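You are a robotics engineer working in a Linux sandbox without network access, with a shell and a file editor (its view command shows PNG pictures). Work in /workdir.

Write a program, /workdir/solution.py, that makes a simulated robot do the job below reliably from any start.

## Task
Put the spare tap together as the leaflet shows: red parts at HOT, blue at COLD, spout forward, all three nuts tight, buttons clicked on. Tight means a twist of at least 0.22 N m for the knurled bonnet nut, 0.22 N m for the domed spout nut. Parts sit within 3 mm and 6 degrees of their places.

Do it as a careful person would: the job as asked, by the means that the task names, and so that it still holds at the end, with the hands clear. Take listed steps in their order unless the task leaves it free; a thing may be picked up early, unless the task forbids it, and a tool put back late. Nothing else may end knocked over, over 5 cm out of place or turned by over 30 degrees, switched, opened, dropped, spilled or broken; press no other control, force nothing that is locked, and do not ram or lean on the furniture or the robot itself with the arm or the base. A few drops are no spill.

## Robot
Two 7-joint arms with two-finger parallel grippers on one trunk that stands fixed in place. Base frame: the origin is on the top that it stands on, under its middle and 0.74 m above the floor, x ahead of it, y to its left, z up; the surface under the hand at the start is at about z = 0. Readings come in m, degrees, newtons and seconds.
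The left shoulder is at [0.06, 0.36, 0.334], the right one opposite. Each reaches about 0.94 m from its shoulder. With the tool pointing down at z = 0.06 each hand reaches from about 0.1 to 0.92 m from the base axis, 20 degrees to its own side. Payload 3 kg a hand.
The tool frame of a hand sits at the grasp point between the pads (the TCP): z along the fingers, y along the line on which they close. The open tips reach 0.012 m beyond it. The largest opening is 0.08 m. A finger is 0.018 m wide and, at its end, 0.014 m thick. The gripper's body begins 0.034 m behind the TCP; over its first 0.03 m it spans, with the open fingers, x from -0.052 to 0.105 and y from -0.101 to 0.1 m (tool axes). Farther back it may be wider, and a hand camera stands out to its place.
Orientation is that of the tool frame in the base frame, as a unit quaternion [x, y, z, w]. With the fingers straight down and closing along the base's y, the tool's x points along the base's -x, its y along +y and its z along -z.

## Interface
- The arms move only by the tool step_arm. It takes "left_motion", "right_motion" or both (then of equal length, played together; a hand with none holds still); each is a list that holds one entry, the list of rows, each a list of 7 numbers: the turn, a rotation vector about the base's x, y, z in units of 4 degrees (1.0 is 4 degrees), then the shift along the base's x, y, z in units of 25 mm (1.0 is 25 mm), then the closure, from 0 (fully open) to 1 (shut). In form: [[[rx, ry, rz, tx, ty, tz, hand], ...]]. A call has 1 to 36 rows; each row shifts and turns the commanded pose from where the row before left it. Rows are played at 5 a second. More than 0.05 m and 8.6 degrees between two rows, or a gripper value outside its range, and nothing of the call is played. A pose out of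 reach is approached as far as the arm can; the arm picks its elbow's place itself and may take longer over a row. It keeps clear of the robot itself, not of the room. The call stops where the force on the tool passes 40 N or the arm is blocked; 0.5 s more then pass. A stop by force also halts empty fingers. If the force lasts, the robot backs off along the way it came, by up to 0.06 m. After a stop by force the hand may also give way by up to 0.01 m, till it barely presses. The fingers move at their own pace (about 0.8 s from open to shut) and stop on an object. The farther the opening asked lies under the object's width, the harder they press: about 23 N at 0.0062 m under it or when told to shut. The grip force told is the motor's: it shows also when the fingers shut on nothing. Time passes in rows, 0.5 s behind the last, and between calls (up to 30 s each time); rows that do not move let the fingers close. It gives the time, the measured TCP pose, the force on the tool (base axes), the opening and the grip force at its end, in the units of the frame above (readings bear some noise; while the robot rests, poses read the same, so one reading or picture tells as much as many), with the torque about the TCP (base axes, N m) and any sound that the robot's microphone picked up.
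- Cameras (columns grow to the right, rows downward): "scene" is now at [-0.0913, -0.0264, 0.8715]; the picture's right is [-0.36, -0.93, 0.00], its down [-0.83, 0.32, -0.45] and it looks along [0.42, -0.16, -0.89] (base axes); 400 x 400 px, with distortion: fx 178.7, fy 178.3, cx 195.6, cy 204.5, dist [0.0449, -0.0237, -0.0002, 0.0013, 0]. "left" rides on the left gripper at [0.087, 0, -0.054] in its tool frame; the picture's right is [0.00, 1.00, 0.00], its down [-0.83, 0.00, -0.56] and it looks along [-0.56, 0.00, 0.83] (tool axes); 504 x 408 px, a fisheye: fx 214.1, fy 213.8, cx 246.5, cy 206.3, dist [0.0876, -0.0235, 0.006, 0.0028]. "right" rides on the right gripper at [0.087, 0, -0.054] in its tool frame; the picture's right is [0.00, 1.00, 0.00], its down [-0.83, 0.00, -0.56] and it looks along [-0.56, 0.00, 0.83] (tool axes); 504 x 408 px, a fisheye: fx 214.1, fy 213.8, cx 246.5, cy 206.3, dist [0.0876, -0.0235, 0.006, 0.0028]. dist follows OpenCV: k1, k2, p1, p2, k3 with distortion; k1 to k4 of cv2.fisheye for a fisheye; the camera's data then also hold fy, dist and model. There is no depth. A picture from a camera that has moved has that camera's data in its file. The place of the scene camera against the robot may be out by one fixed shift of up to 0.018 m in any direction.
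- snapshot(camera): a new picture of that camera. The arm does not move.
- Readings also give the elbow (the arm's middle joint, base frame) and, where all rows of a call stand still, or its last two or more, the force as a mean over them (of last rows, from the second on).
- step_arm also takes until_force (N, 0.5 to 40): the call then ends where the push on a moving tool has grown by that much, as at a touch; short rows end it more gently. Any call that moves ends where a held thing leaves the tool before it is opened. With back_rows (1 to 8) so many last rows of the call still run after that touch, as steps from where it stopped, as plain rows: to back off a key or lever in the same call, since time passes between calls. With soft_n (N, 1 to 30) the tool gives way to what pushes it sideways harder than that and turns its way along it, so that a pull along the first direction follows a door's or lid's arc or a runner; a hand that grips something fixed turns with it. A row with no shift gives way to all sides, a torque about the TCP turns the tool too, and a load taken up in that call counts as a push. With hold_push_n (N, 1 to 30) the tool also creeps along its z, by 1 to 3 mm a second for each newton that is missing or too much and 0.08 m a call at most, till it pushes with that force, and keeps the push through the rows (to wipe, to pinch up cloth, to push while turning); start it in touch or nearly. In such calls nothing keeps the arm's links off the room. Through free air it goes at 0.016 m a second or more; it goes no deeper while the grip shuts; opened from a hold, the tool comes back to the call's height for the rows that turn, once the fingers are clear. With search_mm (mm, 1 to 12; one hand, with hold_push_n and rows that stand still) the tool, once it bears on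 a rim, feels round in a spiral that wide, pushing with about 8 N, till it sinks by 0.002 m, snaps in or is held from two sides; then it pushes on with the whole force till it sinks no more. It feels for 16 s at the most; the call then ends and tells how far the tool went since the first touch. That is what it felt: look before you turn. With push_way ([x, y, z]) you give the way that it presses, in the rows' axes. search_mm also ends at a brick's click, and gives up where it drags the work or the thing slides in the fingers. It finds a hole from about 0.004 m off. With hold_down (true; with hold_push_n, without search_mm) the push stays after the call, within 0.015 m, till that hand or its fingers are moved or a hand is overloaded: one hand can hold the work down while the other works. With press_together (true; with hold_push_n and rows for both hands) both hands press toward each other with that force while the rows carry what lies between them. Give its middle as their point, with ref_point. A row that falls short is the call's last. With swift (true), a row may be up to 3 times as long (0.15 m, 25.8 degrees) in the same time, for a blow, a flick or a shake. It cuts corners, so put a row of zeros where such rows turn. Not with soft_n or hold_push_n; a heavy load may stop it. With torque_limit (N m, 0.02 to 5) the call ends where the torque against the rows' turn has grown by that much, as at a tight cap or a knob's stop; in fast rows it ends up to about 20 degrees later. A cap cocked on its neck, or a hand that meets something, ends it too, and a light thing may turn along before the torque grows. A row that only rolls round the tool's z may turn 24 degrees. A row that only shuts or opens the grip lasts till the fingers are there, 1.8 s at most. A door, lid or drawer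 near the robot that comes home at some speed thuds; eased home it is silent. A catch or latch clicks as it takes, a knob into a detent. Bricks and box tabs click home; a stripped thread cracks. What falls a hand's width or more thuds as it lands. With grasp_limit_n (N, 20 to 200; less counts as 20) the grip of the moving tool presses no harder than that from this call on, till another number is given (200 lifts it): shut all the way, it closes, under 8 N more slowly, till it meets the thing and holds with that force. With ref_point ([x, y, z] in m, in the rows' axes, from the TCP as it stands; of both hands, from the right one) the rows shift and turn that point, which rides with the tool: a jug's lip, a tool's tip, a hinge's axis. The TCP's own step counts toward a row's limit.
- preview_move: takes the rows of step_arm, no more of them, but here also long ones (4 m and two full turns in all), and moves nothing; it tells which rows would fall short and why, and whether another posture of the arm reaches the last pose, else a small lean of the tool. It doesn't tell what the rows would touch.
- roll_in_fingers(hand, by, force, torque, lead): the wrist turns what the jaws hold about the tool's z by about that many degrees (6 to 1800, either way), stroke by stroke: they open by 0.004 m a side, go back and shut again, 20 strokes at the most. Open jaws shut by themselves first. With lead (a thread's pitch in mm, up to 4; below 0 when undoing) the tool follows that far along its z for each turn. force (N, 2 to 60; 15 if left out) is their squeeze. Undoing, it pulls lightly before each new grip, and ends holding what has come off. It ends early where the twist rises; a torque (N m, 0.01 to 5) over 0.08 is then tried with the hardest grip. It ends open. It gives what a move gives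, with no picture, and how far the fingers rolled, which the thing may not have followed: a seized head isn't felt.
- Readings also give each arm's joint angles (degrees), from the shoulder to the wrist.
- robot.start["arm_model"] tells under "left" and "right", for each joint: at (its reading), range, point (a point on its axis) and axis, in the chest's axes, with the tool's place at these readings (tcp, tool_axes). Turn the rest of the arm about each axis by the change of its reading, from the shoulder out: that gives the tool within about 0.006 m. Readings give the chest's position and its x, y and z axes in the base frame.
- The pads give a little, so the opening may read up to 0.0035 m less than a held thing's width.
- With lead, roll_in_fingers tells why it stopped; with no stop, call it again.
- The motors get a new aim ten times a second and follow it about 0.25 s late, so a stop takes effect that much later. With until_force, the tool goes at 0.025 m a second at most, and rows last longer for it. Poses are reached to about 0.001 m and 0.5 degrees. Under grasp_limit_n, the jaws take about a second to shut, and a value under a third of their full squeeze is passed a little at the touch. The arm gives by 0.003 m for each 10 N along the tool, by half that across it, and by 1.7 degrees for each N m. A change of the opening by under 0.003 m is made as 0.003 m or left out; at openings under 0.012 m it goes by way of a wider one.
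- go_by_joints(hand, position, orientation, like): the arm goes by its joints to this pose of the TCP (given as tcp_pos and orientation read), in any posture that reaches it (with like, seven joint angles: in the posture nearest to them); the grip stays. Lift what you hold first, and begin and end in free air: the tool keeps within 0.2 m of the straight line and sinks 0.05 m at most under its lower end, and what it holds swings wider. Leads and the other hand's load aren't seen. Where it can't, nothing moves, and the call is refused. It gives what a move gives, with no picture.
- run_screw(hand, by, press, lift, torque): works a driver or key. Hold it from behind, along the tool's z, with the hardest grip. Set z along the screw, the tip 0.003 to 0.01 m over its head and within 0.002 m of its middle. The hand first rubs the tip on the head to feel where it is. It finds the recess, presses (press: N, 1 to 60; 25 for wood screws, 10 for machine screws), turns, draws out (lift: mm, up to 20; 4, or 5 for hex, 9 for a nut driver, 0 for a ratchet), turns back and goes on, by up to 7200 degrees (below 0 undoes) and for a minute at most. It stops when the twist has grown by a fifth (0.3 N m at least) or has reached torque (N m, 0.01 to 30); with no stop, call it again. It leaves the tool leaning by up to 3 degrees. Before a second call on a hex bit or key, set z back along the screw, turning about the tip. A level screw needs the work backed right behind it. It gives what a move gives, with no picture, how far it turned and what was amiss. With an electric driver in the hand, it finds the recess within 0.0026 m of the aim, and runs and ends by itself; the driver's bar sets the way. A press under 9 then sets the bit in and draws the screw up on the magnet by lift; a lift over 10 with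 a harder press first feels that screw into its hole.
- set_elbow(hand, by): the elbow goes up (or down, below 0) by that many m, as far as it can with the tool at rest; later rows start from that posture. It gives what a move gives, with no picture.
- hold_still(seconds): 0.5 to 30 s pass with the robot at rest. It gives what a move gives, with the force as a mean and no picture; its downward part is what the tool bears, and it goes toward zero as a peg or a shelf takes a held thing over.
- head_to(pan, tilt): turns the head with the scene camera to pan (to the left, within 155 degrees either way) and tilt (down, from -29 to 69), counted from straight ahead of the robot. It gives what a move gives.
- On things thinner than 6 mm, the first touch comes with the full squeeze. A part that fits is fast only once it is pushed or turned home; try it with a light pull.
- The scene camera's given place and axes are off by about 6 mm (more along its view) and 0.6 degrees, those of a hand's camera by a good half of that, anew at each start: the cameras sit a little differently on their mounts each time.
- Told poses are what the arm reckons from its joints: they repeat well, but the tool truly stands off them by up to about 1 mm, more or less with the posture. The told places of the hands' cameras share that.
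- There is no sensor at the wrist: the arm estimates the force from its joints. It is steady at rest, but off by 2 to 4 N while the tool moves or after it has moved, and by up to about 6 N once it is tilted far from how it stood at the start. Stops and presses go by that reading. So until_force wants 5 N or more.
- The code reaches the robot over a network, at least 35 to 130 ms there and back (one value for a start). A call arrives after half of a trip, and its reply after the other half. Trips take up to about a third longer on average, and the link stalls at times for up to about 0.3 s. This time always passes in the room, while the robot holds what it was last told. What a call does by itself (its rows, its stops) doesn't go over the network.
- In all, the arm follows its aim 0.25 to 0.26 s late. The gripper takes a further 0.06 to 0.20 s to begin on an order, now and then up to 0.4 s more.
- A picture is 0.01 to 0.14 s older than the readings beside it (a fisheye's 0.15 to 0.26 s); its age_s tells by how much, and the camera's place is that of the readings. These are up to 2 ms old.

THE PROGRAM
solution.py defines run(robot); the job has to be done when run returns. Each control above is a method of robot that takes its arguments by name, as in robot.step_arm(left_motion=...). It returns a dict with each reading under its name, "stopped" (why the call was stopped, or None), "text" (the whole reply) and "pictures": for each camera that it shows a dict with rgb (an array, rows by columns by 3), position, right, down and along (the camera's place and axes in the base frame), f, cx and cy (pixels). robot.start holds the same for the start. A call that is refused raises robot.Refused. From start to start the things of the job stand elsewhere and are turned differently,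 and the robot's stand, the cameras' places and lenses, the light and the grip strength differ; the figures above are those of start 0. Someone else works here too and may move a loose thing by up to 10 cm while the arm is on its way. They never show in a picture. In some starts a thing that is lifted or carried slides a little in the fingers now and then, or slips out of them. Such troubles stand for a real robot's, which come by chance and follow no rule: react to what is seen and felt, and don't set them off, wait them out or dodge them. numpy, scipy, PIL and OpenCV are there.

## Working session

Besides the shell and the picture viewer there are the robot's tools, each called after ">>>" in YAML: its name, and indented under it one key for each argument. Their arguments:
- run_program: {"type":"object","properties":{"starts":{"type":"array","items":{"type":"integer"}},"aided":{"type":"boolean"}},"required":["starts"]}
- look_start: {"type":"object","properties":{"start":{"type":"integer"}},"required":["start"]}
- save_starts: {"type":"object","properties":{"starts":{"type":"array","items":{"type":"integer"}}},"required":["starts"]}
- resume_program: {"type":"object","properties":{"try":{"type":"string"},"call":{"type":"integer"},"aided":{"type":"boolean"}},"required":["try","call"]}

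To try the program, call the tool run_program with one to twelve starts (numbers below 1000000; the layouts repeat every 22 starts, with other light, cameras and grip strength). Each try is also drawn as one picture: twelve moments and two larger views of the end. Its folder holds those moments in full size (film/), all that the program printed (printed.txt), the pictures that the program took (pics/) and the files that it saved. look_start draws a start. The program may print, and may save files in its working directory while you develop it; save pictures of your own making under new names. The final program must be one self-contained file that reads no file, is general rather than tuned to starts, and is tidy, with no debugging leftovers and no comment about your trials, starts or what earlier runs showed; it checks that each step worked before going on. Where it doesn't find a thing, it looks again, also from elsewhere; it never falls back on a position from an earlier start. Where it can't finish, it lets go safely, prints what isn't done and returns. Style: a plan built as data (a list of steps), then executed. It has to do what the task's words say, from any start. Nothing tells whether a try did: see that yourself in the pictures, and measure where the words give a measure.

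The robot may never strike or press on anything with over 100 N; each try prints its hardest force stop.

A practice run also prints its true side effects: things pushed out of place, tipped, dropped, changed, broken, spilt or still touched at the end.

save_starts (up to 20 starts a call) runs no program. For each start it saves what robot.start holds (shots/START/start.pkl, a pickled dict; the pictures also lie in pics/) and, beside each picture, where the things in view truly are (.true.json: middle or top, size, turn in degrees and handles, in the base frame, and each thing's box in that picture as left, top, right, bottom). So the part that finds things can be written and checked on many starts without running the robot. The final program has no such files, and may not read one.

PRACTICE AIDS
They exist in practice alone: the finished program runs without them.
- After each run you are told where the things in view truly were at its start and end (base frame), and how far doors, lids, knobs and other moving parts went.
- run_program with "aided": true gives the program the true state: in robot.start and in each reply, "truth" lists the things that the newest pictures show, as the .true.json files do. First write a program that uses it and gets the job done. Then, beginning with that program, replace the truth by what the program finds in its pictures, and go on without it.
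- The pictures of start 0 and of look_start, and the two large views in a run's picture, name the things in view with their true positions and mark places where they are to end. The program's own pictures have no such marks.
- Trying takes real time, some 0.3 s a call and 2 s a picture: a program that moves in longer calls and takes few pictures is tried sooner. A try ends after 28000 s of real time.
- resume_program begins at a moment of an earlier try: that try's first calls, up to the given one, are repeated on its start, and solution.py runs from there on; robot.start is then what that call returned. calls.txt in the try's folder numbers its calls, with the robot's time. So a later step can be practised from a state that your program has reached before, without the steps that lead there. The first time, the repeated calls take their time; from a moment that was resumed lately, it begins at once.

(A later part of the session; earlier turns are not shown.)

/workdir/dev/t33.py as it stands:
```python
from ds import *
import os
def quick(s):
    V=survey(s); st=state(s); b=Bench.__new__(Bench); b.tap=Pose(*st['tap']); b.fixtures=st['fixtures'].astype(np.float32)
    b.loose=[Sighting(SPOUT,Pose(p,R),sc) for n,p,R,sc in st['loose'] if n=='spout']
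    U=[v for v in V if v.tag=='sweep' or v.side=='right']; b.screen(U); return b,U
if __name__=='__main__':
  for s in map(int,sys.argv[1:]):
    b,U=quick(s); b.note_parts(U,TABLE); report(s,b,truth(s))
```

```bash
cd /workdir; wc -l src/*; ls dev | head -100
```

```text
   98 src/a_head.py
  261 src/b_view.py
  200 src/b_wfit.py
   60 src/c_tap.py
   66 src/c_tz_room.py
  149 src/d_parts.py
  105 src/e_spout.py
  171 src/g_arm.py
  151 src/h_bench.py
  158 src/i_scout.py
  367 src/j_handle.py
  197 src/k_fit.py
   26 src/l_plan.py
 2009 total
arm0.py
base.py
bench0.pkl
bench1.pkl
bench10.pkl
bench11.pkl
bench12.pkl
bench13.pkl
bench14.pkl
bench15.pkl
bench16.pkl
bench17.pkl
bench18.pkl
bench19.pkl
bench2.pkl
bench3.pkl
bench4.pkl
bench5.pkl
bench6.pkl
bench7.pkl
bench8.pkl
build.sh
cal1.pkl
cal10.pkl
cal11.pkl
cal13.pkl
cal17.pkl
cal3.pkl
cal4.pkl
cal7.pkl
cal8.pkl
cam.py
collect.py
data.py
ds.py
ed.py
fake.py
fk.py
layouts.py
lib.py
lib_old.py
log.py
r1.py
r2.py
r3.py
res.sh
show.py
spouts.pkl
t1.py
t10.py
t11.py
t12.py
t13.py
t14.py
t2.py
t20.py
t21.py
t22.py
t23.py
t24.py
t25.py
t26.py
t27.py
t28.py
t29.py
t3.py
t30.py
t31.py
t32.py
t33.py
t34.py
t35.py
t36.py
t4.py
t40.py
t41.py
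t42.py
t43.py
t44.py
t5.py
t6.py
t7.py
t8.py
t9.py
v.sh
x0.py
x1.py
```

```bash
cd /workdir; cat src/e_spout.py; cat dev/t36.py; cat dev/ds.py
```

```text
# ---------------------------------------------------------------- finding the spout

SPOUT_SHAPE = Shape([((0, 0, 0), (0, 0, 29.8), 18.85), ((16, 0, 14.4), (158, 0, 60), 8), ((158, 0, 60), (163, 0, 55.3), 8),
                     ((163, 0, 55.3), (165.4, 0, 44.7), 8), ((165.4, 0, 44.7), (166.4, 0, 31), 9.7)],
                    [((0, 0, 0), 13.8), ((0, 0, 29.8), 13.8)])
SPOUT = Kind("spout", SPOUT_SHAPE, Grip(0.0, 0.018), None)
SPOUT_AT_REST = turn("y", 11.5)     # upright on a table, on its hub and its nozzle
TUBE_ROOT, TUBE_END = SPOUT_SHAPE.pieces[1][:2]
TUBE_WAY = unit(TUBE_END - TUBE_ROOT)
TUBE = Pose(TUBE_ROOT, turn("y", -np.degrees(np.arcsin(TUBE_WAY[2]))))     # x along the tube, z over it


def stripes(views, grid, known, count):
    """Pale stripes as wide as the spout's tube, each as (middle, direction)."""
    best, headings = np.zeros(grid.shape), np.zeros(grid.shape)
    for z in (0.015, 0.03, 0.045, 0.06):
        pale = fuse(views, grid, z, lambda layer: whiteness(layer.rgb) - 4)[0]
        for heading in range(0, 180, 6):
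            turned = Turned(grid, heading)
            tone = turned.of(pale)
            ridge = turned.strip(tone, (0.025, 0.005)) - np.maximum(*(turned.strip(tone, (0.025, 0.003), (0, side)) for side in (-0.0131, 0.0131)))
            score = turned.back(np.minimum(*(turned.strip(ridge, (0, 0), (end, 0)) for end in (-0.025, 0.025))))
            headings, best = np.where(score > best, heading, headings), np.maximum(score, best)
    for _, xy in grid.peaks(best * ~known, 0.04, 0.05)[:count]:
        yield vec(*xy, 0), turn("z", headings[grid.cells(xy)])[:, 0]


def tube_in_space(views, middle, way):
    """Two points on the axis of the tube whose stripe was seen here."""
    stations, aside, heights = np.linspace(-0.04, 0.04, 9), np.arange(-0.018, 0.019, 1.5 * MM), np.arange(0.006, 0.08, 3 * MM)
    s, l, z = np.meshgrid(stations, aside, heights, indexing="ij")
    points = middle + s[..., None] * way + l[..., None] * cross(UP, way) + z[..., None] * UP
    score = np.zeros(s.shape)
    for view in views:
        normal = unit(cross(way, points - view.pose.p))
        rgb, shown = view.colours(points + np.multiply.outer(vec(-10, 10, -5.5, -2, 2, 5.5) * MM, normal))
        tone = whiteness(rgb)
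        score += shown.all(0) * np.clip(tone[2:].mean(0) - tone[:2].mean(0), -0.2, 0.8)
    l0, z0, l1, z1 = np.indices(s.shape[1:] * 2).reshape(4, -1)
    total = sum(score[k, np.rint(l0 + (l1 - l0) * f).astype(int), np.rint(z0 + (z1 - z0) * f).astype(int)]
                for k, f in enumerate(np.linspace(0, 1, len(stations))))
    k = int(total.argmax())
    return points[0, l0[k], z0[k]], points[-1, l1[k], z1[k]]


def gleam(views, pose, shifts=((0, 0, 0),)):
    """How well the spout's skin is pale wherever it mirrors the ceiling, for each shift of the pose."""
    groups = np.minimum(SPOUT_SHAPE.owner, 2)
    total, count = np.zeros((3, len(shifts))), np.full((3, len(shifts)), 1.0)
    for view in views:
        eye = pose.local(view.pose.p)
        sight = unit(eye - SPOUT_SHAPE.skin)
        facing = (sight * SPOUT_SHAPE.normals).sum(1)
        mirrored = (2 * facing[:, None] * SPOUT_SHAPE.normals - sight) @ pose.R[2]
        bright = np.flatnonzero((facing > 0.3) & (mirrored > 0.1))
        bright = bright[~SPOUT_SHAPE.hides(eye, SPOUT_SHAPE.skin[bright])]
        rgb, shown = view.colours(pose @ SPOUT_SHAPE.skin[bright] + np.asarray(shifts)[:, None])
        weights = (groups[bright] == np.arange(3)[:, None]) * facing[bright]
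        total += weights @ (shown * paper(rgb) * ramp(rgb[..., 1], 60, 100)).T
        count += weights @ shown.T
    return (total / count).mean(0)


def fit_spout(views, pose, reaches=(4, 2.5, 1.5, 1.5)):
    """The pose drawn onto the edges, and how well it then fits."""
    pose, share = fit_pose(views, SPOUT_SHAPE, pose, [0.005] * 3 + [0.15] * 3, reaches)
    return Sighting(SPOUT, pose, float(3.2 * share * gleam(views, pose)[0] * silhouette(views, SPOUT_SHAPE, pose, whiteness, 0.25)[0]))


def spout_guesses(views, middle, way):
    """Poses of a spout whose tube shows as this stripe, the likeliest first."""
    a, b = tube_in_space(views, middle, way)
    guesses = []
    for axis, roll in itertools.product((unit(b - a), unit(a - b)), range(0, 360, 15)):
        R = turn(axis, roll) @ Rotation.align_vectors([axis, UP], [TUBE_WAY, UP], [1e4, 1])[0].as_matrix()
        pose = Pose((a + b) / 2 - R @ (TUBE_ROOT + TUBE_END) / 2, R)
        shifts = np.outer(np.arange(-0.06, 0.061, 2.5 * MM), axis)
        scores = gleam(views, pose, shifts) * (silhouette(views, SPOUT_SHAPE, pose, whiteness, 0.25, shifts) + 0.3)
        guesses.append((scores.max(), pose + shifts[scores.argmax()]))
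    return [pose for _, pose in sorted(guesses, key=lambda guess: -guess[0])]


def find_spout(views, grid, ground, last=None):
    """A sighting of the spout in any attitude, or None; ground holds the heights of what it may lie on."""
    def best_fit(near, poses):
        found = [fit_spout(near, pose, (6, 4, 2.5, 1.5, 1.5)) for pose in poses]
        return max(found, key=lambda seen: seen.score * above_ground(seen.skin))

    def above_ground(skin):
        return ramp(np.mean(skin[:, 2] < ground[TABLE.cells(skin)] - 0.008), 0.3, 0.1)

    def polished(near, seen):
        if not FAINT < seen.score < SURE:
            return seen
        return best_fit(near, [seen.pose @ TUBE @ Pose(vec(slide, 0, 0), turn("x", roll)) @ TUBE.inverse()
                               for slide in (-0.006, 0, 0.006) for roll in (-12, 0, 12)])
    found = [polished(views, best_fit(views, [last]))] if last else []
    for middle, way in stripes(views, grid, cv2.dilate(ground, disc(2))[TABLE.cells(grid.xy)] > 0.048, 4):
        near = nearest_views(views, middle + 0.03 * UP, 5)
        if len(near) > 1 and all(seen.score < 0.55 for seen in found):
            found.append(polished(near, best_fit(near, spout_guesses(near, middle, way)[:6])))
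    found = [seen for seen in found if seen.score * above_ground(seen.skin) > 0.3]
    return max(found, key=lambda seen: seen.score, default=None)


from t33 import *
for s in map(int,sys.argv[1:]):
    b,U=quick(s); T=truth(s); t=[t for t in T if 'swivel' in t['name']][0]; c=vec(*t['centre']); print(s,t['centre'],t['yaw'],t['tilt'])
    for middle, way in stripes(U, TABLE, cv2.dilate(b.fixtures, disc(2)) > 0.048, 4):
        print(' stripe',middle[:2],round(bearing(way)))
        if length((middle-c)[:2])>.06: continue
        near=nearest_views(U,middle+.03*UP,5); print('  tube',tube_in_space(near,middle,way))
        for g in spout_guesses(near,middle,way)[:6]:
            f=fit_spout(near,g,(6,4,2.5,1.5,1.5)); skin=f.pose@SPOUT_SHAPE.skin
            print('   ',(g@vec(.08,0,.036)-c)*1000//1,round(angle_between(g.R[:,2],UP)),'->',(f.pose@vec(.08,0,.036)-c)*1000//1,round(angle_between(f.pose.R[:,2],UP)),round(bearing(f.pose.R[:,0])+90),'%.2f'%f.score,'%.2f'%np.mean(skin[:, 2] < b.fixtures[TABLE.cells(skin)] - 0.008))
from data import *
import layouts
RUN={s:f'034_start{s}' for s in range(2,8)}; RUN.update({s:f'037_start{s}' for s in (0,8,11,12,13,14)}); RUN.update({s:f'038_start{s}' for s in (15,16,17,18,19,10)}); RUN[1]='026_start1'; RUN[9]='029_start9'
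KEY = dict(zip(KINDS + (SPOUT,), ['rubber valve seat', 'red cart', 'blue cart', 'bonnet', 'acrylic knob', 'red index', 'blue index', 'diverter', 'bearing ring', 'domed', 'swivel spout']))
def pics(run):
    out=[]; f=open(f'/workdir/runs/{run}/shots.pkl','rb')
    while True:
        try: out.append(pickle.load(f))
        except EOFError: return out
def truth(s):
    T={}
    for t in layouts.truth(s)+[t for c in pics(RUN[s]) if c['tag'] in('sweep','round_the_tap') for t in c['truth']]:
        T[(t['name'],round(t['centre'][0],2),round(t['centre'][1],2))]=t
    return list(T.values())
def state(s,k=0): return pickle.load(open(f'/workdir/runs/{RUN[s]}/state{k}.pkl','rb'))
def survey(s): return [v for v in shots(RUN[s]) if v.tag in('sweep','round_the_tap','survey') and v.step is None]
def whatis(T,p,r=0.012):
    t=min(T,key=lambda t:length(vec(*t['centre'][:2])-p[:2])); d=length(vec(*t['centre'][:2])-p[:2])
    return (t['name'] if d<r else None),d
class A0:
    def __init__(s,y): s.shoulder=vec(0.06,y,0.334)
def tap_of(s):
    if s==9: return Pose(vec(.39,-.2,0))
    return Pose(*state(s)['tap'])
def bench(s,V=None):
    V=V or survey(s); tap=tap_of(s); W=[v for v in V if v.tag=='sweep']
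    b=Bench(tap,[A0(.36),A0(-.36)],W); U=W+[v for v in V if v.tag!='sweep' and v.side=='right']; b.take_stock(U); return b,U
def report(s,b,T):
    out=[]
    for x in b.loose:
        p=x.pose.p; n=x.kind.name; sc=x.score
        if n=='spout':
            t=[t for t in T if 'swivel' in t['name']][0]; out.append('spout%.2f e%.0f'%(sc,1000*length(x.pose@vec(.08,0,.036)-t['centre']))); continue
        nm,d=whatis(T,p); ok=nm and KEY[x.kind] in nm
        if not ok:
            if length(p-b.tap.p)<.5: out.append(f'F:{n.split()[-1]}{sc:.2f}({p[0]*1000:.0f},{p[1]*1000:.0f})')
        elif sc<0.7: out.append(f'{n.split()[-1]}{sc:.2f}')
    for k in KINDS+(SPOUT,):
        need=2 if k in(SEAT,BONNET_NUT,KNOB,RING) else 1
        have=sum(1 for x in b.loose if x.kind is k and (k is SPOUT or KEY[k] in (whatis(T,x.pose.p)[0] or '')))
        if have<need: out.append('MISS '+k.name)
    print(s,' '.join(out),flush=True)
def save(s,b):
    N=lambda L:[(x.kind.name,x.pose.p,x.pose.R,x.score) for x in L]
    pickle.dump(dict(tap=(b.tap.p,b.tap.R),fixtures=b.fixtures.astype(np.float16),clutter=b.clutter.astype(np.float16),top=b.top,loose=N(b.loose)),open(f'/workdir/dev/bench{s}.pkl','wb'))
if __name__=='__main__':
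    for s in map(int,sys.argv[1:]):
        b,U=bench(s); report(s,b,truth(s)); save(s,b)
```

```bash
cd /workdir; cat src/a_head.py src/b_view.py src/b_wfit.py
```

```text
"""Assemble the spare tap as its leaflet shows.

The hand cameras survey the table, find the tap and calibrate themselves on
its three brass ports. The leaflet is held as a list of steps; each step finds
its part, picks it, fits it and checks the result before the next one begins.

Lengths are in metres and angles in degrees, in the robot's base frame, unless
a table says millimetres.
"""
import copy
import functools
import itertools
from dataclasses import dataclass, field

import cv2
import numpy as np
from scipy import ndimage, stats
from scipy.spatial.transform import Rotation

MM = 0.001
UP = np.array([0.0, 0.0, 1.0])


class Trouble(Exception):
    """Something did not go as it should; the step may be tried again."""


# ---------------------------------------------------------------- geometry

def vec(*values):
    return np.array(values, float)


def unit(v):
    return v / (np.linalg.norm(v, axis=-1, keepdims=True) + 1e-12)


def cross(a, b):
    return a[..., [1, 2, 0]] * b[..., [2, 0, 1]] - a[..., [2, 0, 1]] * b[..., [1, 2, 0]]


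def length(v):
    return float(np.linalg.norm(v))


def turn(axis, degrees):
    """Rotation matrix about 'x', 'y', 'z' or a vector."""
    axis = np.eye(3)["xyz".index(axis)] if isinstance(axis, str) else unit(axis)
    return Rotation.from_rotvec(axis * degrees, degrees=True).as_matrix()


def wrap(degrees):
    return (degrees + 180.0) % 360.0 - 180.0


def bearing(v):
    return float(np.degrees(np.arctan2(v[1], v[0])))


def angle_between(a, b):
    return float(np.degrees(np.arccos(np.clip(unit(a) @ unit(b), -1, 1))))


def angle_apart(one, other):
    """Between two orientations."""
    return float(np.degrees(Rotation.from_matrix(one @ other.T).magnitude()))


@dataclass
class Pose:
    """A place and an orientation; a @ b puts b, given in a's frame, into a's parent frame."""
    p: np.ndarray
    R: np.ndarray = field(default_factory=lambda: np.eye(3))

    def __matmul__(self, other):
        if isinstance(other, Pose):
            return Pose(self.p + self.R @ other.p, self.R @ other.R)
        return self.p + np.asarray(other) @ self.R.T

    def __add__(self, shift):
        return Pose(self.p + shift, self.R)

    def inverse(self):
        return Pose(-self.R.T @ self.p, self.R.T)

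    def local(self, points):
        return (np.asarray(points) - self.p) @ self.R

    def nudged(self, change):
        """Shifted by change[:3] and turned about its own origin by change[3:] (radians)."""
        return Pose(self.p + change[:3], Rotation.from_rotvec(change[3:]).as_matrix() @ self.R)


def pointing_down(yaw=0.0, pitch=0.0, roll=0.0):
    """Tool orientation; the camera looks along yaw, and pitch raises it over the fingers."""
    return turn("z", yaw) @ turn("x", roll) @ turn("y", pitch) @ np.diag([-1.0, 1.0, -1.0])


# ---------------------------------------------------------------- pictures

CAMERA_MOUNT = Pose(vec(0.087, 0, -0.0534), np.array([[0, -0.8268, -0.5625], [1, 0, 0], [0, -0.5625, 0.8268]]))
FIELD_OF_VIEW = 1.10    # radians from the optical axis


def hand_boxes(opening):
    """The hand as boxes in the tool frame: (low corner, high corner)."""
    gap = opening / 2 / MM
    boxes = [((-23, -103, -70), (23, 103, -34)), ((-32, -103, -108), (32, 103, -60)),
             ((-54, -18, -80), (-28, 18, -42)), ((72, -15, -83), (108, 15, -46)),
             ((28, -6, -100), (75, 6, -66)), ((-47, -47, -215), (47, 47, -108)),
             ((-25, -92, -152), (25, 92, -108))]
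    for near, far, low, high, half in ((0, 15, -8, 12, 9.5), (4, 21, -18, -6, 10), (10, 27, -34, -16, 11)):
        boxes.append(((-half, gap + near, low), (half, gap + far, high)))
        boxes.append(((-half, -gap - far, low), (half, -gap - near, high)))
    return np.array(boxes, float) * MM


def box_points(low, high, spacing):
    axes = [np.linspace(a, b, int(np.ceil((b - a) / spacing)) + 1) for a, b in zip(low, high)]
    grid = np.stack(np.meshgrid(*axes, indexing="ij"), -1)
    skin = np.ones(grid.shape[:3], bool)
    skin[1:-1, 1:-1, 1:-1] = False
    return grid[skin]


def disc(radius):
    return cv2.getStructuringElement(cv2.MORPH_ELLIPSE, (2 * radius + 1,) * 2)


def look_up(image, pixels):
    """Bilinear samples of an image at pixel positions of any shape."""
    flat = np.asarray(pixels, np.float32).reshape(-1, 2)
    count = len(flat)
    flat = np.pad(flat, ((0, -count % 256 + 256), (0, 0))).reshape(-1, 256, 2)
    out = cv2.remap(image, flat, None, cv2.INTER_LINEAR)
    return out.reshape((-1,) + image.shape[2:])[:count].reshape(np.shape(pixels)[:-1] + image.shape[2:])


def edge_grain(rgb, scale):
    """Edges of either polarity as cosine and sine of twice their normal's angle from the rows' direction."""
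    tone = np.log(rgb + 20)
    dx, dy = (cv2.Sobel(tone, cv2.CV_32F, *order, scale=0.125 * scale) for order in ((0, 1), (1, 0)))
    strength = (dx * dx + dy * dy).sum(-1) + 0.04 ** 2
    return (dx * dx - dy * dy).sum(-1) / strength, 2 * (dx * dy).sum(-1) / strength


class View:
    """A hand camera's picture with its fisheye lens and its place."""

    def __init__(self, picture, tool_place, opening, correction, gain):
        axes = np.array([picture[k] for k in ("right", "down", "along")], float).T
        self.tool = Pose(tool_place, axes @ CAMERA_MOUNT.R.T)
        self.told = self.tool @ CAMERA_MOUNT
        self.focus = vec(picture["f"], picture["fy"])
        self.middle = vec(picture["cx"], picture["cy"])
        self.lens = np.append(np.array(picture["dist"], float)[::-1], 1.0)
        self.raw = cv2.GaussianBlur(np.asarray(picture["rgb"], np.float32), (0, 0), 0.6)
        self.balance(gain)
        self.correct(correction)
        self._find_free_pixels(opening)
        self.in_sight = np.ones(TABLE.shape, bool)      # the cells that nothing is known to hide

    def balance(self, gain):
        self.rgb = self.raw * np.asarray(gain, np.float32)

    def correct(self, correction):
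        """Apply the camera's offset from its told place, given in its own frame."""
        self.pose = self.told @ Pose(np.zeros(3)).nudged(correction)

    def from_the_tool(self):
        """The same view with the tool's frame for its base, as it sees what the hand holds."""
        view = copy.copy(self)
        view.pose = self.tool.inverse() @ self.pose
        return view

    def _pixels(self, q):
        radial = np.hypot(q[..., 0], q[..., 1]) + 1e-12
        theta = np.minimum(np.arctan2(radial, q[..., 2]), 1.5)
        scale = theta * np.polyval(self.lens, theta * theta) / radial
        return self.middle + self.focus * q[..., :2] * scale[..., None]

    def project(self, points):
        return self._pixels(self.pose.local(points))

    def _find_free_pixels(self, opening):
        """Free is 1 where the picture shows the room, 0 on the hand and outside the lens."""
        free = np.zeros(self.rgb.shape[:2], np.uint8)
        radius = self.focus[0] * FIELD_OF_VIEW * np.polyval(self.lens, FIELD_OF_VIEW ** 2)
        cv2.circle(free, tuple(int(v) for v in self.middle), int(radius), 1, -1)
        free[:2] = free[-2:] = free[:, :2] = free[:, -2:] = 0
        self.free = free.astype(np.float32)
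        boxes = hand_boxes(opening)
        self.blank(self.tool @ np.concatenate([box_points(*box, 3 * MM) for box in (*boxes[:2], *boxes[-6:])]))

    def blank(self, points):
        """Ignore what lies behind these points."""
        cover = np.zeros(self.free.shape, np.uint8)
        u, v = np.rint(self.project(points)).astype(int).T
        inside = (u >= 0) & (u < cover.shape[1]) & (v >= 0) & (v < cover.shape[0])
        cover[v[inside], u[inside]] = 1
        self.free[cv2.erode(cv2.dilate(cover, disc(8)), disc(5)) > 0] = 0

    def colours(self, points):
        """The colours at these points, and whether the picture shows them."""
        pixels = self.project(points)
        return look_up(self.rgb, pixels), look_up(self.free, pixels) > 0.99

    def worth(self, points):
        """A weight that is high where the view is near and steep."""
        sight = self.pose.p - points
        return np.maximum(sight[..., 2], 0) ** 3 / np.square(sight).sum(-1) ** 2.5

    def shows(self, points):
        """Whether the picture shows what stands on the table at these points."""
        return self.colours(points)[1] & self.in_sight[TABLE.cells(points)]


def nearest_views(views, point, count):
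    """The views that show this point, the closest first."""
    showing = [view for view in views if view.shows(np.array([point]))[0]]
    return sorted(showing, key=lambda view: length(view.pose.p - point))[:count]


class Grid:
    """Cells over a rectangle of the table; rows run along x, columns along y."""

    def __init__(self, low, high, cell):
        self.low, self.cell = np.array(low[:2], float), cell
        self.xy = np.stack(np.meshgrid(np.arange(low[0], high[0], cell), np.arange(low[1], high[1], cell),
                                       indexing="ij"), -1)
        self.shape = self.xy.shape[:2]

    @classmethod
    def around(cls, centre, reach, cell):
        return cls(np.array(centre[:2]) - reach, np.array(centre[:2]) + reach, cell)

    def at_height(self, z):
        return np.dstack([self.xy, np.full(self.shape, z)])

    def cells(self, points):
        """Indices of the cells under these points; the nearest cell for a point outside."""
        index = np.rint((points[..., :2] - self.low) / self.cell).astype(int)
        return index[..., 0].clip(0, self.shape[0] - 1), index[..., 1].clip(0, self.shape[1] - 1)

    def read(self, image, points):
        return look_up(np.asarray(image, np.float32), ((points[..., :2] - self.low) / self.cell)[..., ::-1])

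    def peaks(self, score, apart, least):
        """Local maxima as (score, xy), the best first."""
        top = (score == ndimage.maximum_filter(score, int(apart / self.cell) * 2 + 1)) & (score > least)
        return sorted(((float(score[i, j]), self.xy[i, j]) for i, j in np.argwhere(top)), key=lambda t: -t[0])


TABLE = Grid((-0.04, -0.78), (0.76, 0.38), 2 * MM)


def ramp(value, zero, one):
    return np.clip((value - zero) / (one - zero), 0, 1)


def brass(rgb):
    r, g, b = np.moveaxis(rgb, -1, 0) + 10
    return ramp(g / b, 1.25, 2.1) * ramp(g / r, 0.55, 0.68) * ramp(g / r, 1.1, 0.95)


def red(rgb):
    r, g, b = np.moveaxis(rgb, -1, 0) + 6
    return ramp(r / np.maximum(g, b), 1.3, 2.1) * ramp(b / g, 0.55, 0.75)


def blue(rgb):
    r, g, b = np.moveaxis(rgb, -1, 0) + 6
    return ramp(b / r, 1.35, 2.0) * ramp(b / g, 1.15, 1.5)


def yellowness(rgb):
    return (rgb[..., 0] + rgb[..., 1]) / 2 - rgb[..., 2]


def goldenness(rgb):
    return np.log((np.minimum(rgb[..., 0], rgb[..., 1]) + 10) / (rgb[..., 2] + 10))


def whiteness(rgb):
    return np.log(np.minimum(np.minimum(rgb[..., 0], rgb[..., 1]), rgb[..., 2]) + 20)


def darkness(rgb):
    """Black is darker than any dim colour."""
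    r, g, b = np.moveaxis(rgb, -1, 0) + 10
    most = np.maximum(np.maximum(r, g), b)
    return np.minimum(np.minimum(r, g), b) / most - np.log(most)


@functools.lru_cache(maxsize=None)
def band(inner, outer, cell):
    """A kernel that takes the mean between two radii, and the bearing of each of its cells."""
    steps = np.arange(-int(outer / cell) - 1, int(outer / cell) + 2) * cell
    x, y = np.meshgrid(steps, steps, indexing="ij")
    kernel = ramp(np.hypot(x, y), inner - cell / 2, inner + cell / 2) * ramp(np.hypot(x, y), outer + cell / 2, outer - cell / 2)
    return (kernel / kernel.sum()).astype(np.float32), np.arctan2(y, x).astype(np.float32)


class Layer:
    """One view laid flat on level points, with evidence for circles and colours in it."""

    def __init__(self, view, points, cell):
        self.cell = cell
        self.rgb, self.shown = view.colours(points)

    def edge(self):
        return edge_grain(self.rgb, MM / self.cell)

    def mean(self, image, inner, outer):
        return cv2.filter2D(np.asarray(image, np.float32), -1, band(inner, outer, self.cell)[0])

    def circle(self, radius):
        """How much of a circle of this radius about each cell is drawn by edges."""
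        kernel, angle = band(radius - 0.7 * MM, radius + 0.7 * MM, self.cell)
        return sum(cv2.filter2D(part, -1, kernel * wave(2 * angle)) for part, wave in zip(self.edge, (np.cos, np.sin)))


def fuse(views, grid, z, measure, count=1, margin=0.0, doubt=0.2):
    """The mean of the maps that measure makes of each view's layer at this height."""
    points = grid.at_height(z).astype(np.float32)
    total, weights = np.zeros((count,) + grid.shape, np.float32), np.full(grid.shape, doubt, np.float32)
    for view in views:
        useful = np.argwhere(view.colours(points[::8, ::8])[1] & (view.worth(points[::8, ::8]) > 0.7)) * 8
        if len(useful):
            window = tuple(slice(max(low - 12, 0), high + 12) for low, high in zip(useful.min(0), useful.max(0)))
            layer = Layer(view, points[window], grid.cell)
            weight = view.worth(points[window]) * cv2.erode(layer.shown.astype(np.uint8), disc(int(margin / grid.cell)))
            weight *= view.in_sight[TABLE.cells(points[window])]
            total[:, window[0], window[1]] += weight * measure(layer)
            weights[window] += weight
    return total / weights


class Turned:
    """A grid's maps turned so that their rows run along a heading, where strips are quickly summed."""

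    def __init__(self, grid, heading):
        self.grid, self.side = grid, int(np.hypot(*grid.shape))
        R = turn("z", -heading)[:2, :2]
        self.matrix = np.column_stack([R, vec(*grid.shape[::-1]) / 2 - R @ vec(self.side, self.side) / 2])

    def of(self, image):
        return cv2.warpAffine(image, self.matrix, (self.side,) * 2, flags=cv2.INTER_LINEAR | cv2.WARP_INVERSE_MAP)

    def back(self, image):
        return cv2.warpAffine(image, self.matrix, self.grid.shape[::-1])

    def strip(self, image, half, offset=(0, 0)):
        """The mean over a rectangle of these half sides (along, across), so far from each cell."""
        size = [2 * int(side / self.grid.cell) + 1 for side in half[::-1]]
        return np.roll(cv2.blur(image, size), [-round(shift / self.grid.cell) for shift in offset], (0, 1))


# ---------------------------------------------------------------- shapes and their outlines

def spokes(axis, radius, spacing):
    """Unit vectors round an axis, about one spacing apart at this radius."""
    u = unit(cross(axis, vec(0.3, 0.5, 0.8)))
    angles = np.linspace(0, 2 * np.pi, max(8, int(2 * np.pi * radius / spacing)), endpoint=False)
    return np.outer(np.cos(angles), u) + np.outer(np.sin(angles), cross(axis, u))


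def midpoints(span, spacing):
    count = max(1, round(span / spacing))
    return (np.arange(count) + 0.5) / count


class Shape:
    """A rigid thing made of round pieces, each (one end, other end, radius), with rims of holes."""

    def __init__(self, pieces, holes=()):
        self.pieces = [(vec(*a) * MM, vec(*b) * MM, r * MM) for a, b, r in pieces]
        self.holes = [(vec(*centre) * MM, r * MM) for centre, r in holes]
        self.skin, self.normals, self.owner = self._surface(2.5 * MM)

    @classmethod
    def turned(cls, steps, holes=()):
        """A part turned about z: steps are (low, high, radius) and holes (height, radius), in mm."""
        return cls([((0, 0, low), (0, 0, high), r) for low, high, r in steps], [((0, 0, z), r) for z, r in holes])

    def _surface(self, spacing):
        """Points on the outer surface, with their normals and the piece that each lies on."""
        points, normals, owner = [], [], []
        for index, (a, b, radius) in enumerate(self.pieces):
            axis = unit(b - a)
            bands = [(a + t * (b - a), radius, None) for t in midpoints(length(b - a), spacing)]
            for end, outward in ((a, -axis), (b, axis)):
                bore = max([r for centre, r in self.holes if length(centre - end) < MM], default=0.0)
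                bands += [(end, bore + t * (radius - bore), outward) for t in midpoints(radius - bore, spacing)]
            for centre, r, outward in bands:
                radial = spokes(axis, r, spacing)
                points.append(centre + r * radial)
                normals.append(radial if outward is None else np.tile(outward, (len(radial), 1)))
                owner.append(np.full(len(radial), index))
        points, normals, owner = map(np.concatenate, (points, normals, owner))
        outer = self.distance(points + 0.5 * MM * normals) > 0
        return points[outer], normals[outer], owner[outer]

    def distance(self, points):
        """Of points from the shape, with its holes filled; below 0 inside."""
        nearest = np.inf
        for a, b, radius in self.pieces:
            axis = unit(b - a)
            along = (points - a) @ axis
            across = np.linalg.norm(points - a - along[..., None] * axis, axis=-1)
            nearest = np.minimum(nearest, np.maximum(across - radius, np.maximum(-along, along - length(b - a))))
        return nearest

    def hides(self, eye, points, grow=-0.3 * MM, beyond=1.0):
        """Whether the line of sight from the eye to each point passes through the shape."""
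        hidden = np.zeros(len(points), bool)
        sight = points - eye
        for a, b, radius in self.pieces:
            axis = unit(b - a)
            along, start = sight @ axis + 1e-12, (eye - a) @ axis
            across, offset = sight - np.outer(along, axis), eye - a - start * axis
            square = (across * across).sum(1) + 1e-12
            middle = -(across @ offset) / square
            spread = middle ** 2 - (offset @ offset - (radius + grow) ** 2) / square
            half = np.sqrt(np.maximum(spread, 0))
            ends = np.sort([(-grow - start) / along, (length(b - a) + grow - start) / along], axis=0)
            hidden |= (spread > 0) & (np.maximum(middle - half, ends[0]) < np.minimum(np.minimum(middle + half, ends[1]), beyond))
        return hidden

    def outline(self, eye, spacing=1.5 * MM, creases=True):
        """Visible edge points as seen from the eye (own frame), with their outward normals."""
        points, normals, is_hole = [], [], []

        def rim(centre, axis, radius, outward, hole):
            radial = spokes(axis, radius, spacing)
            normal = unit(cross(cross(axis, radial), centre + radius * radial - eye))
            points.append(centre + radius * radial)
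            normals.append(normal * np.sign((normal * (-radial if hole else radial + outward)).sum(1, keepdims=True)))
            is_hole.append(np.full(len(radial), hole))

        for a, b, radius in self.pieces:
            axis = unit(b - a)
            rim(a, axis, radius, -axis, False)
            rim(b, axis, radius, axis, False)
            toward = eye - a - (eye - a) @ axis * axis
            if length(toward) > 1.2 * radius:
                cosine = radius / length(toward)
                steps = np.linspace(0, 1, int(length(b - a) / spacing) + 2)[1:-1, None]
                for side in (1, -1):
                    normal = cosine * unit(toward) + side * np.sqrt(1 - cosine ** 2) * cross(axis, unit(toward))
                    points.append(a + steps * (b - a) + radius * normal)
                    normals.append(np.tile(normal, (len(steps), 1)))
                    is_hole.append(np.zeros(len(steps), bool))
        for centre, radius in self.holes:
            rim(centre, UP, radius, 0, True)
        points, normals, is_hole = map(np.concatenate, (points, normals, is_hole))
        through = is_hole & (len(self.holes) == 2)
        for centre, radius in self.holes:
            crossing = eye + (points - eye) * ((centre[2] - eye[2]) / (points[:, 2:] - eye[2] + 1e-12))
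            through &= np.linalg.norm(crossing[:, :2], axis=1) < radius + 0.01 * MM
        keep = through | ~self.hides(eye, points)
        if not creases:
            keep &= is_hole | ~self.hides(eye, points + 0.6 * MM * normals, 0, 9.0)
        return points[keep], normals[keep]


@dataclass
class Edges:
    """Outline points of a shape and where one view shows edges for them."""
    view: View
    points: np.ndarray
    normals: np.ndarray
    found: np.ndarray
    weights: np.ndarray

    def misses(self, pose):
        """Distances in pixels between the outline at this pose and the edges."""
        return ((self.view.project(pose @ self.points) - self.found) * self.normals).sum(1)


def drawn_outline(view, shape, pose, spacing, creases):
    """A shape's visible outline: its points, their pixels and their outward normals in the picture."""
    eye = pose.local(view.pose.p)
    points, outward = shape.outline(eye, spacing, creases)
    pixels = view.project(pose @ points)
    along = cross(outward, unit(points - eye))
    normals = unit(view.project(pose @ (points + 0.2 * MM * along)) - pixels)[:, ::-1] * (1, -1)
    normals *= np.sign(((view.project(pose @ (points + 0.2 * MM * outward)) - pixels) * normals).sum(1))[:, None]
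    return points, pixels, normals


def find_edges(view, shape, pose, reach, creases=True, spacing=1.5 * MM, tone=None, lowest=-1.0):
    """The strongest edge within reach (pixels) across each visible outline point from the lowest height up."""
    points, pixels, normals = drawn_outline(view, shape, pose, spacing, creases)
    tangents = normals[:, ::-1] * (1, -1)
    offsets = np.arange(-reach - 1, reach + 1.01, 0.5)
    line = pixels[:, None] + offsets[:, None] * normals[:, None]
    shown = (look_up(view.free, line).min(1) > 0.99) & (points[:, 2] >= lowest)
    profile = sum(look_up(view.rgb, line + side * tangents[:, None]) for side in (-1, 0, 1)) / 3
    if tone is None:
        slope = np.linalg.norm(profile[:, 2:] - profile[:, :-2], axis=-1)
    else:
        slope = np.maximum(tone(profile[:, :-2]) - tone(profile[:, 2:]), 0)
    offsets = offsets[1:-1]
    peak = (slope * np.exp(-0.5 * (offsets / reach) ** 2))[:, 1:-1].argmax(1) + 1
    before, top, after = (slope[np.arange(len(peak)), peak + k] for k in (-1, 0, 1))
    shift = offsets[peak] + 0.5 * np.clip(0.5 * (after - before) / np.maximum(2 * top - before - after, 1e-3), -1, 1)
    weights = top / (top + 12) * (top >= np.maximum(before, after))
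    return Edges(view, *(a[shown] for a in (points, normals, pixels + shift[:, None] * normals, weights)))


def silhouette(views, shape, pose, tone, contrast, shifts=((0, 0, 0),)):
    """The share of a shape's silhouette along which the tone falls off, for each shift of the pose."""
    total, count = 0.0, 8.0
    for view in views:
        points, _, normals = drawn_outline(view, shape, pose, 2 * MM, False)
        pixels = view.project(pose @ points + np.asarray(shifts)[:, None])
        inside, outside = (tone(look_up(view.rgb, pixels + side * normals)) for side in (-1.5, 1.5))
        shown = look_up(view.free, pixels + 1.5 * normals) > 0.99
        total = total + (shown * np.clip((inside - outside) / contrast, -0.3, 1)).sum(1)
        count = count + shown.sum(1)
    return total / count


def robust_fit(misses, weights, spread, tolerance):
    """Parameters, each expected within its spread of zero, that make the misses small."""
    spread = np.asarray(spread, float)
    x = np.zeros(len(spread))
    base = misses(x)
    slopes = np.stack([(misses(spread * unit_step * 0.01) - base) / 0.01 for unit_step in np.eye(len(spread))], 1)
    for _ in range(8):
        trust = weights / (1 + ((base + slopes @ x) / tolerance) ** 2) / tolerance ** 2
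        x = -np.linalg.solve(slopes.T @ (slopes * trust[:, None]) + np.eye(len(x)), slopes.T @ (trust * base))
    return x * spread


def fit_pose(views, shape, pose, spread, reaches=(4, 2.5, 1.5, 1.5), about=None, **options):
    """Draw the shape's outline onto the edges of the views; gives the pose and the share that fits.

    The spread is along and about the axes of the frame named by about, else the base's at the shape's origin.
    """
    def changed(change):
        frame = about or Pose(pose.p)
        return frame @ Pose(np.zeros(3)).nudged(change) @ frame.inverse() @ pose
    for reach in reaches:
        edges = [find_edges(view, shape, pose, reach, **options) for view in views]
        weights = np.concatenate([e.weights for e in edges])
        if len(weights) < 12:
            return pose, 0.0

        def misses(change):
            return np.concatenate([e.misses(changed(change)) for e in edges])
        change = robust_fit(misses, weights, spread, reach / 3)
        share = float(np.mean(weights * (np.abs(misses(change)) < 0.8)))
        pose = changed(change)
    return pose, share
```

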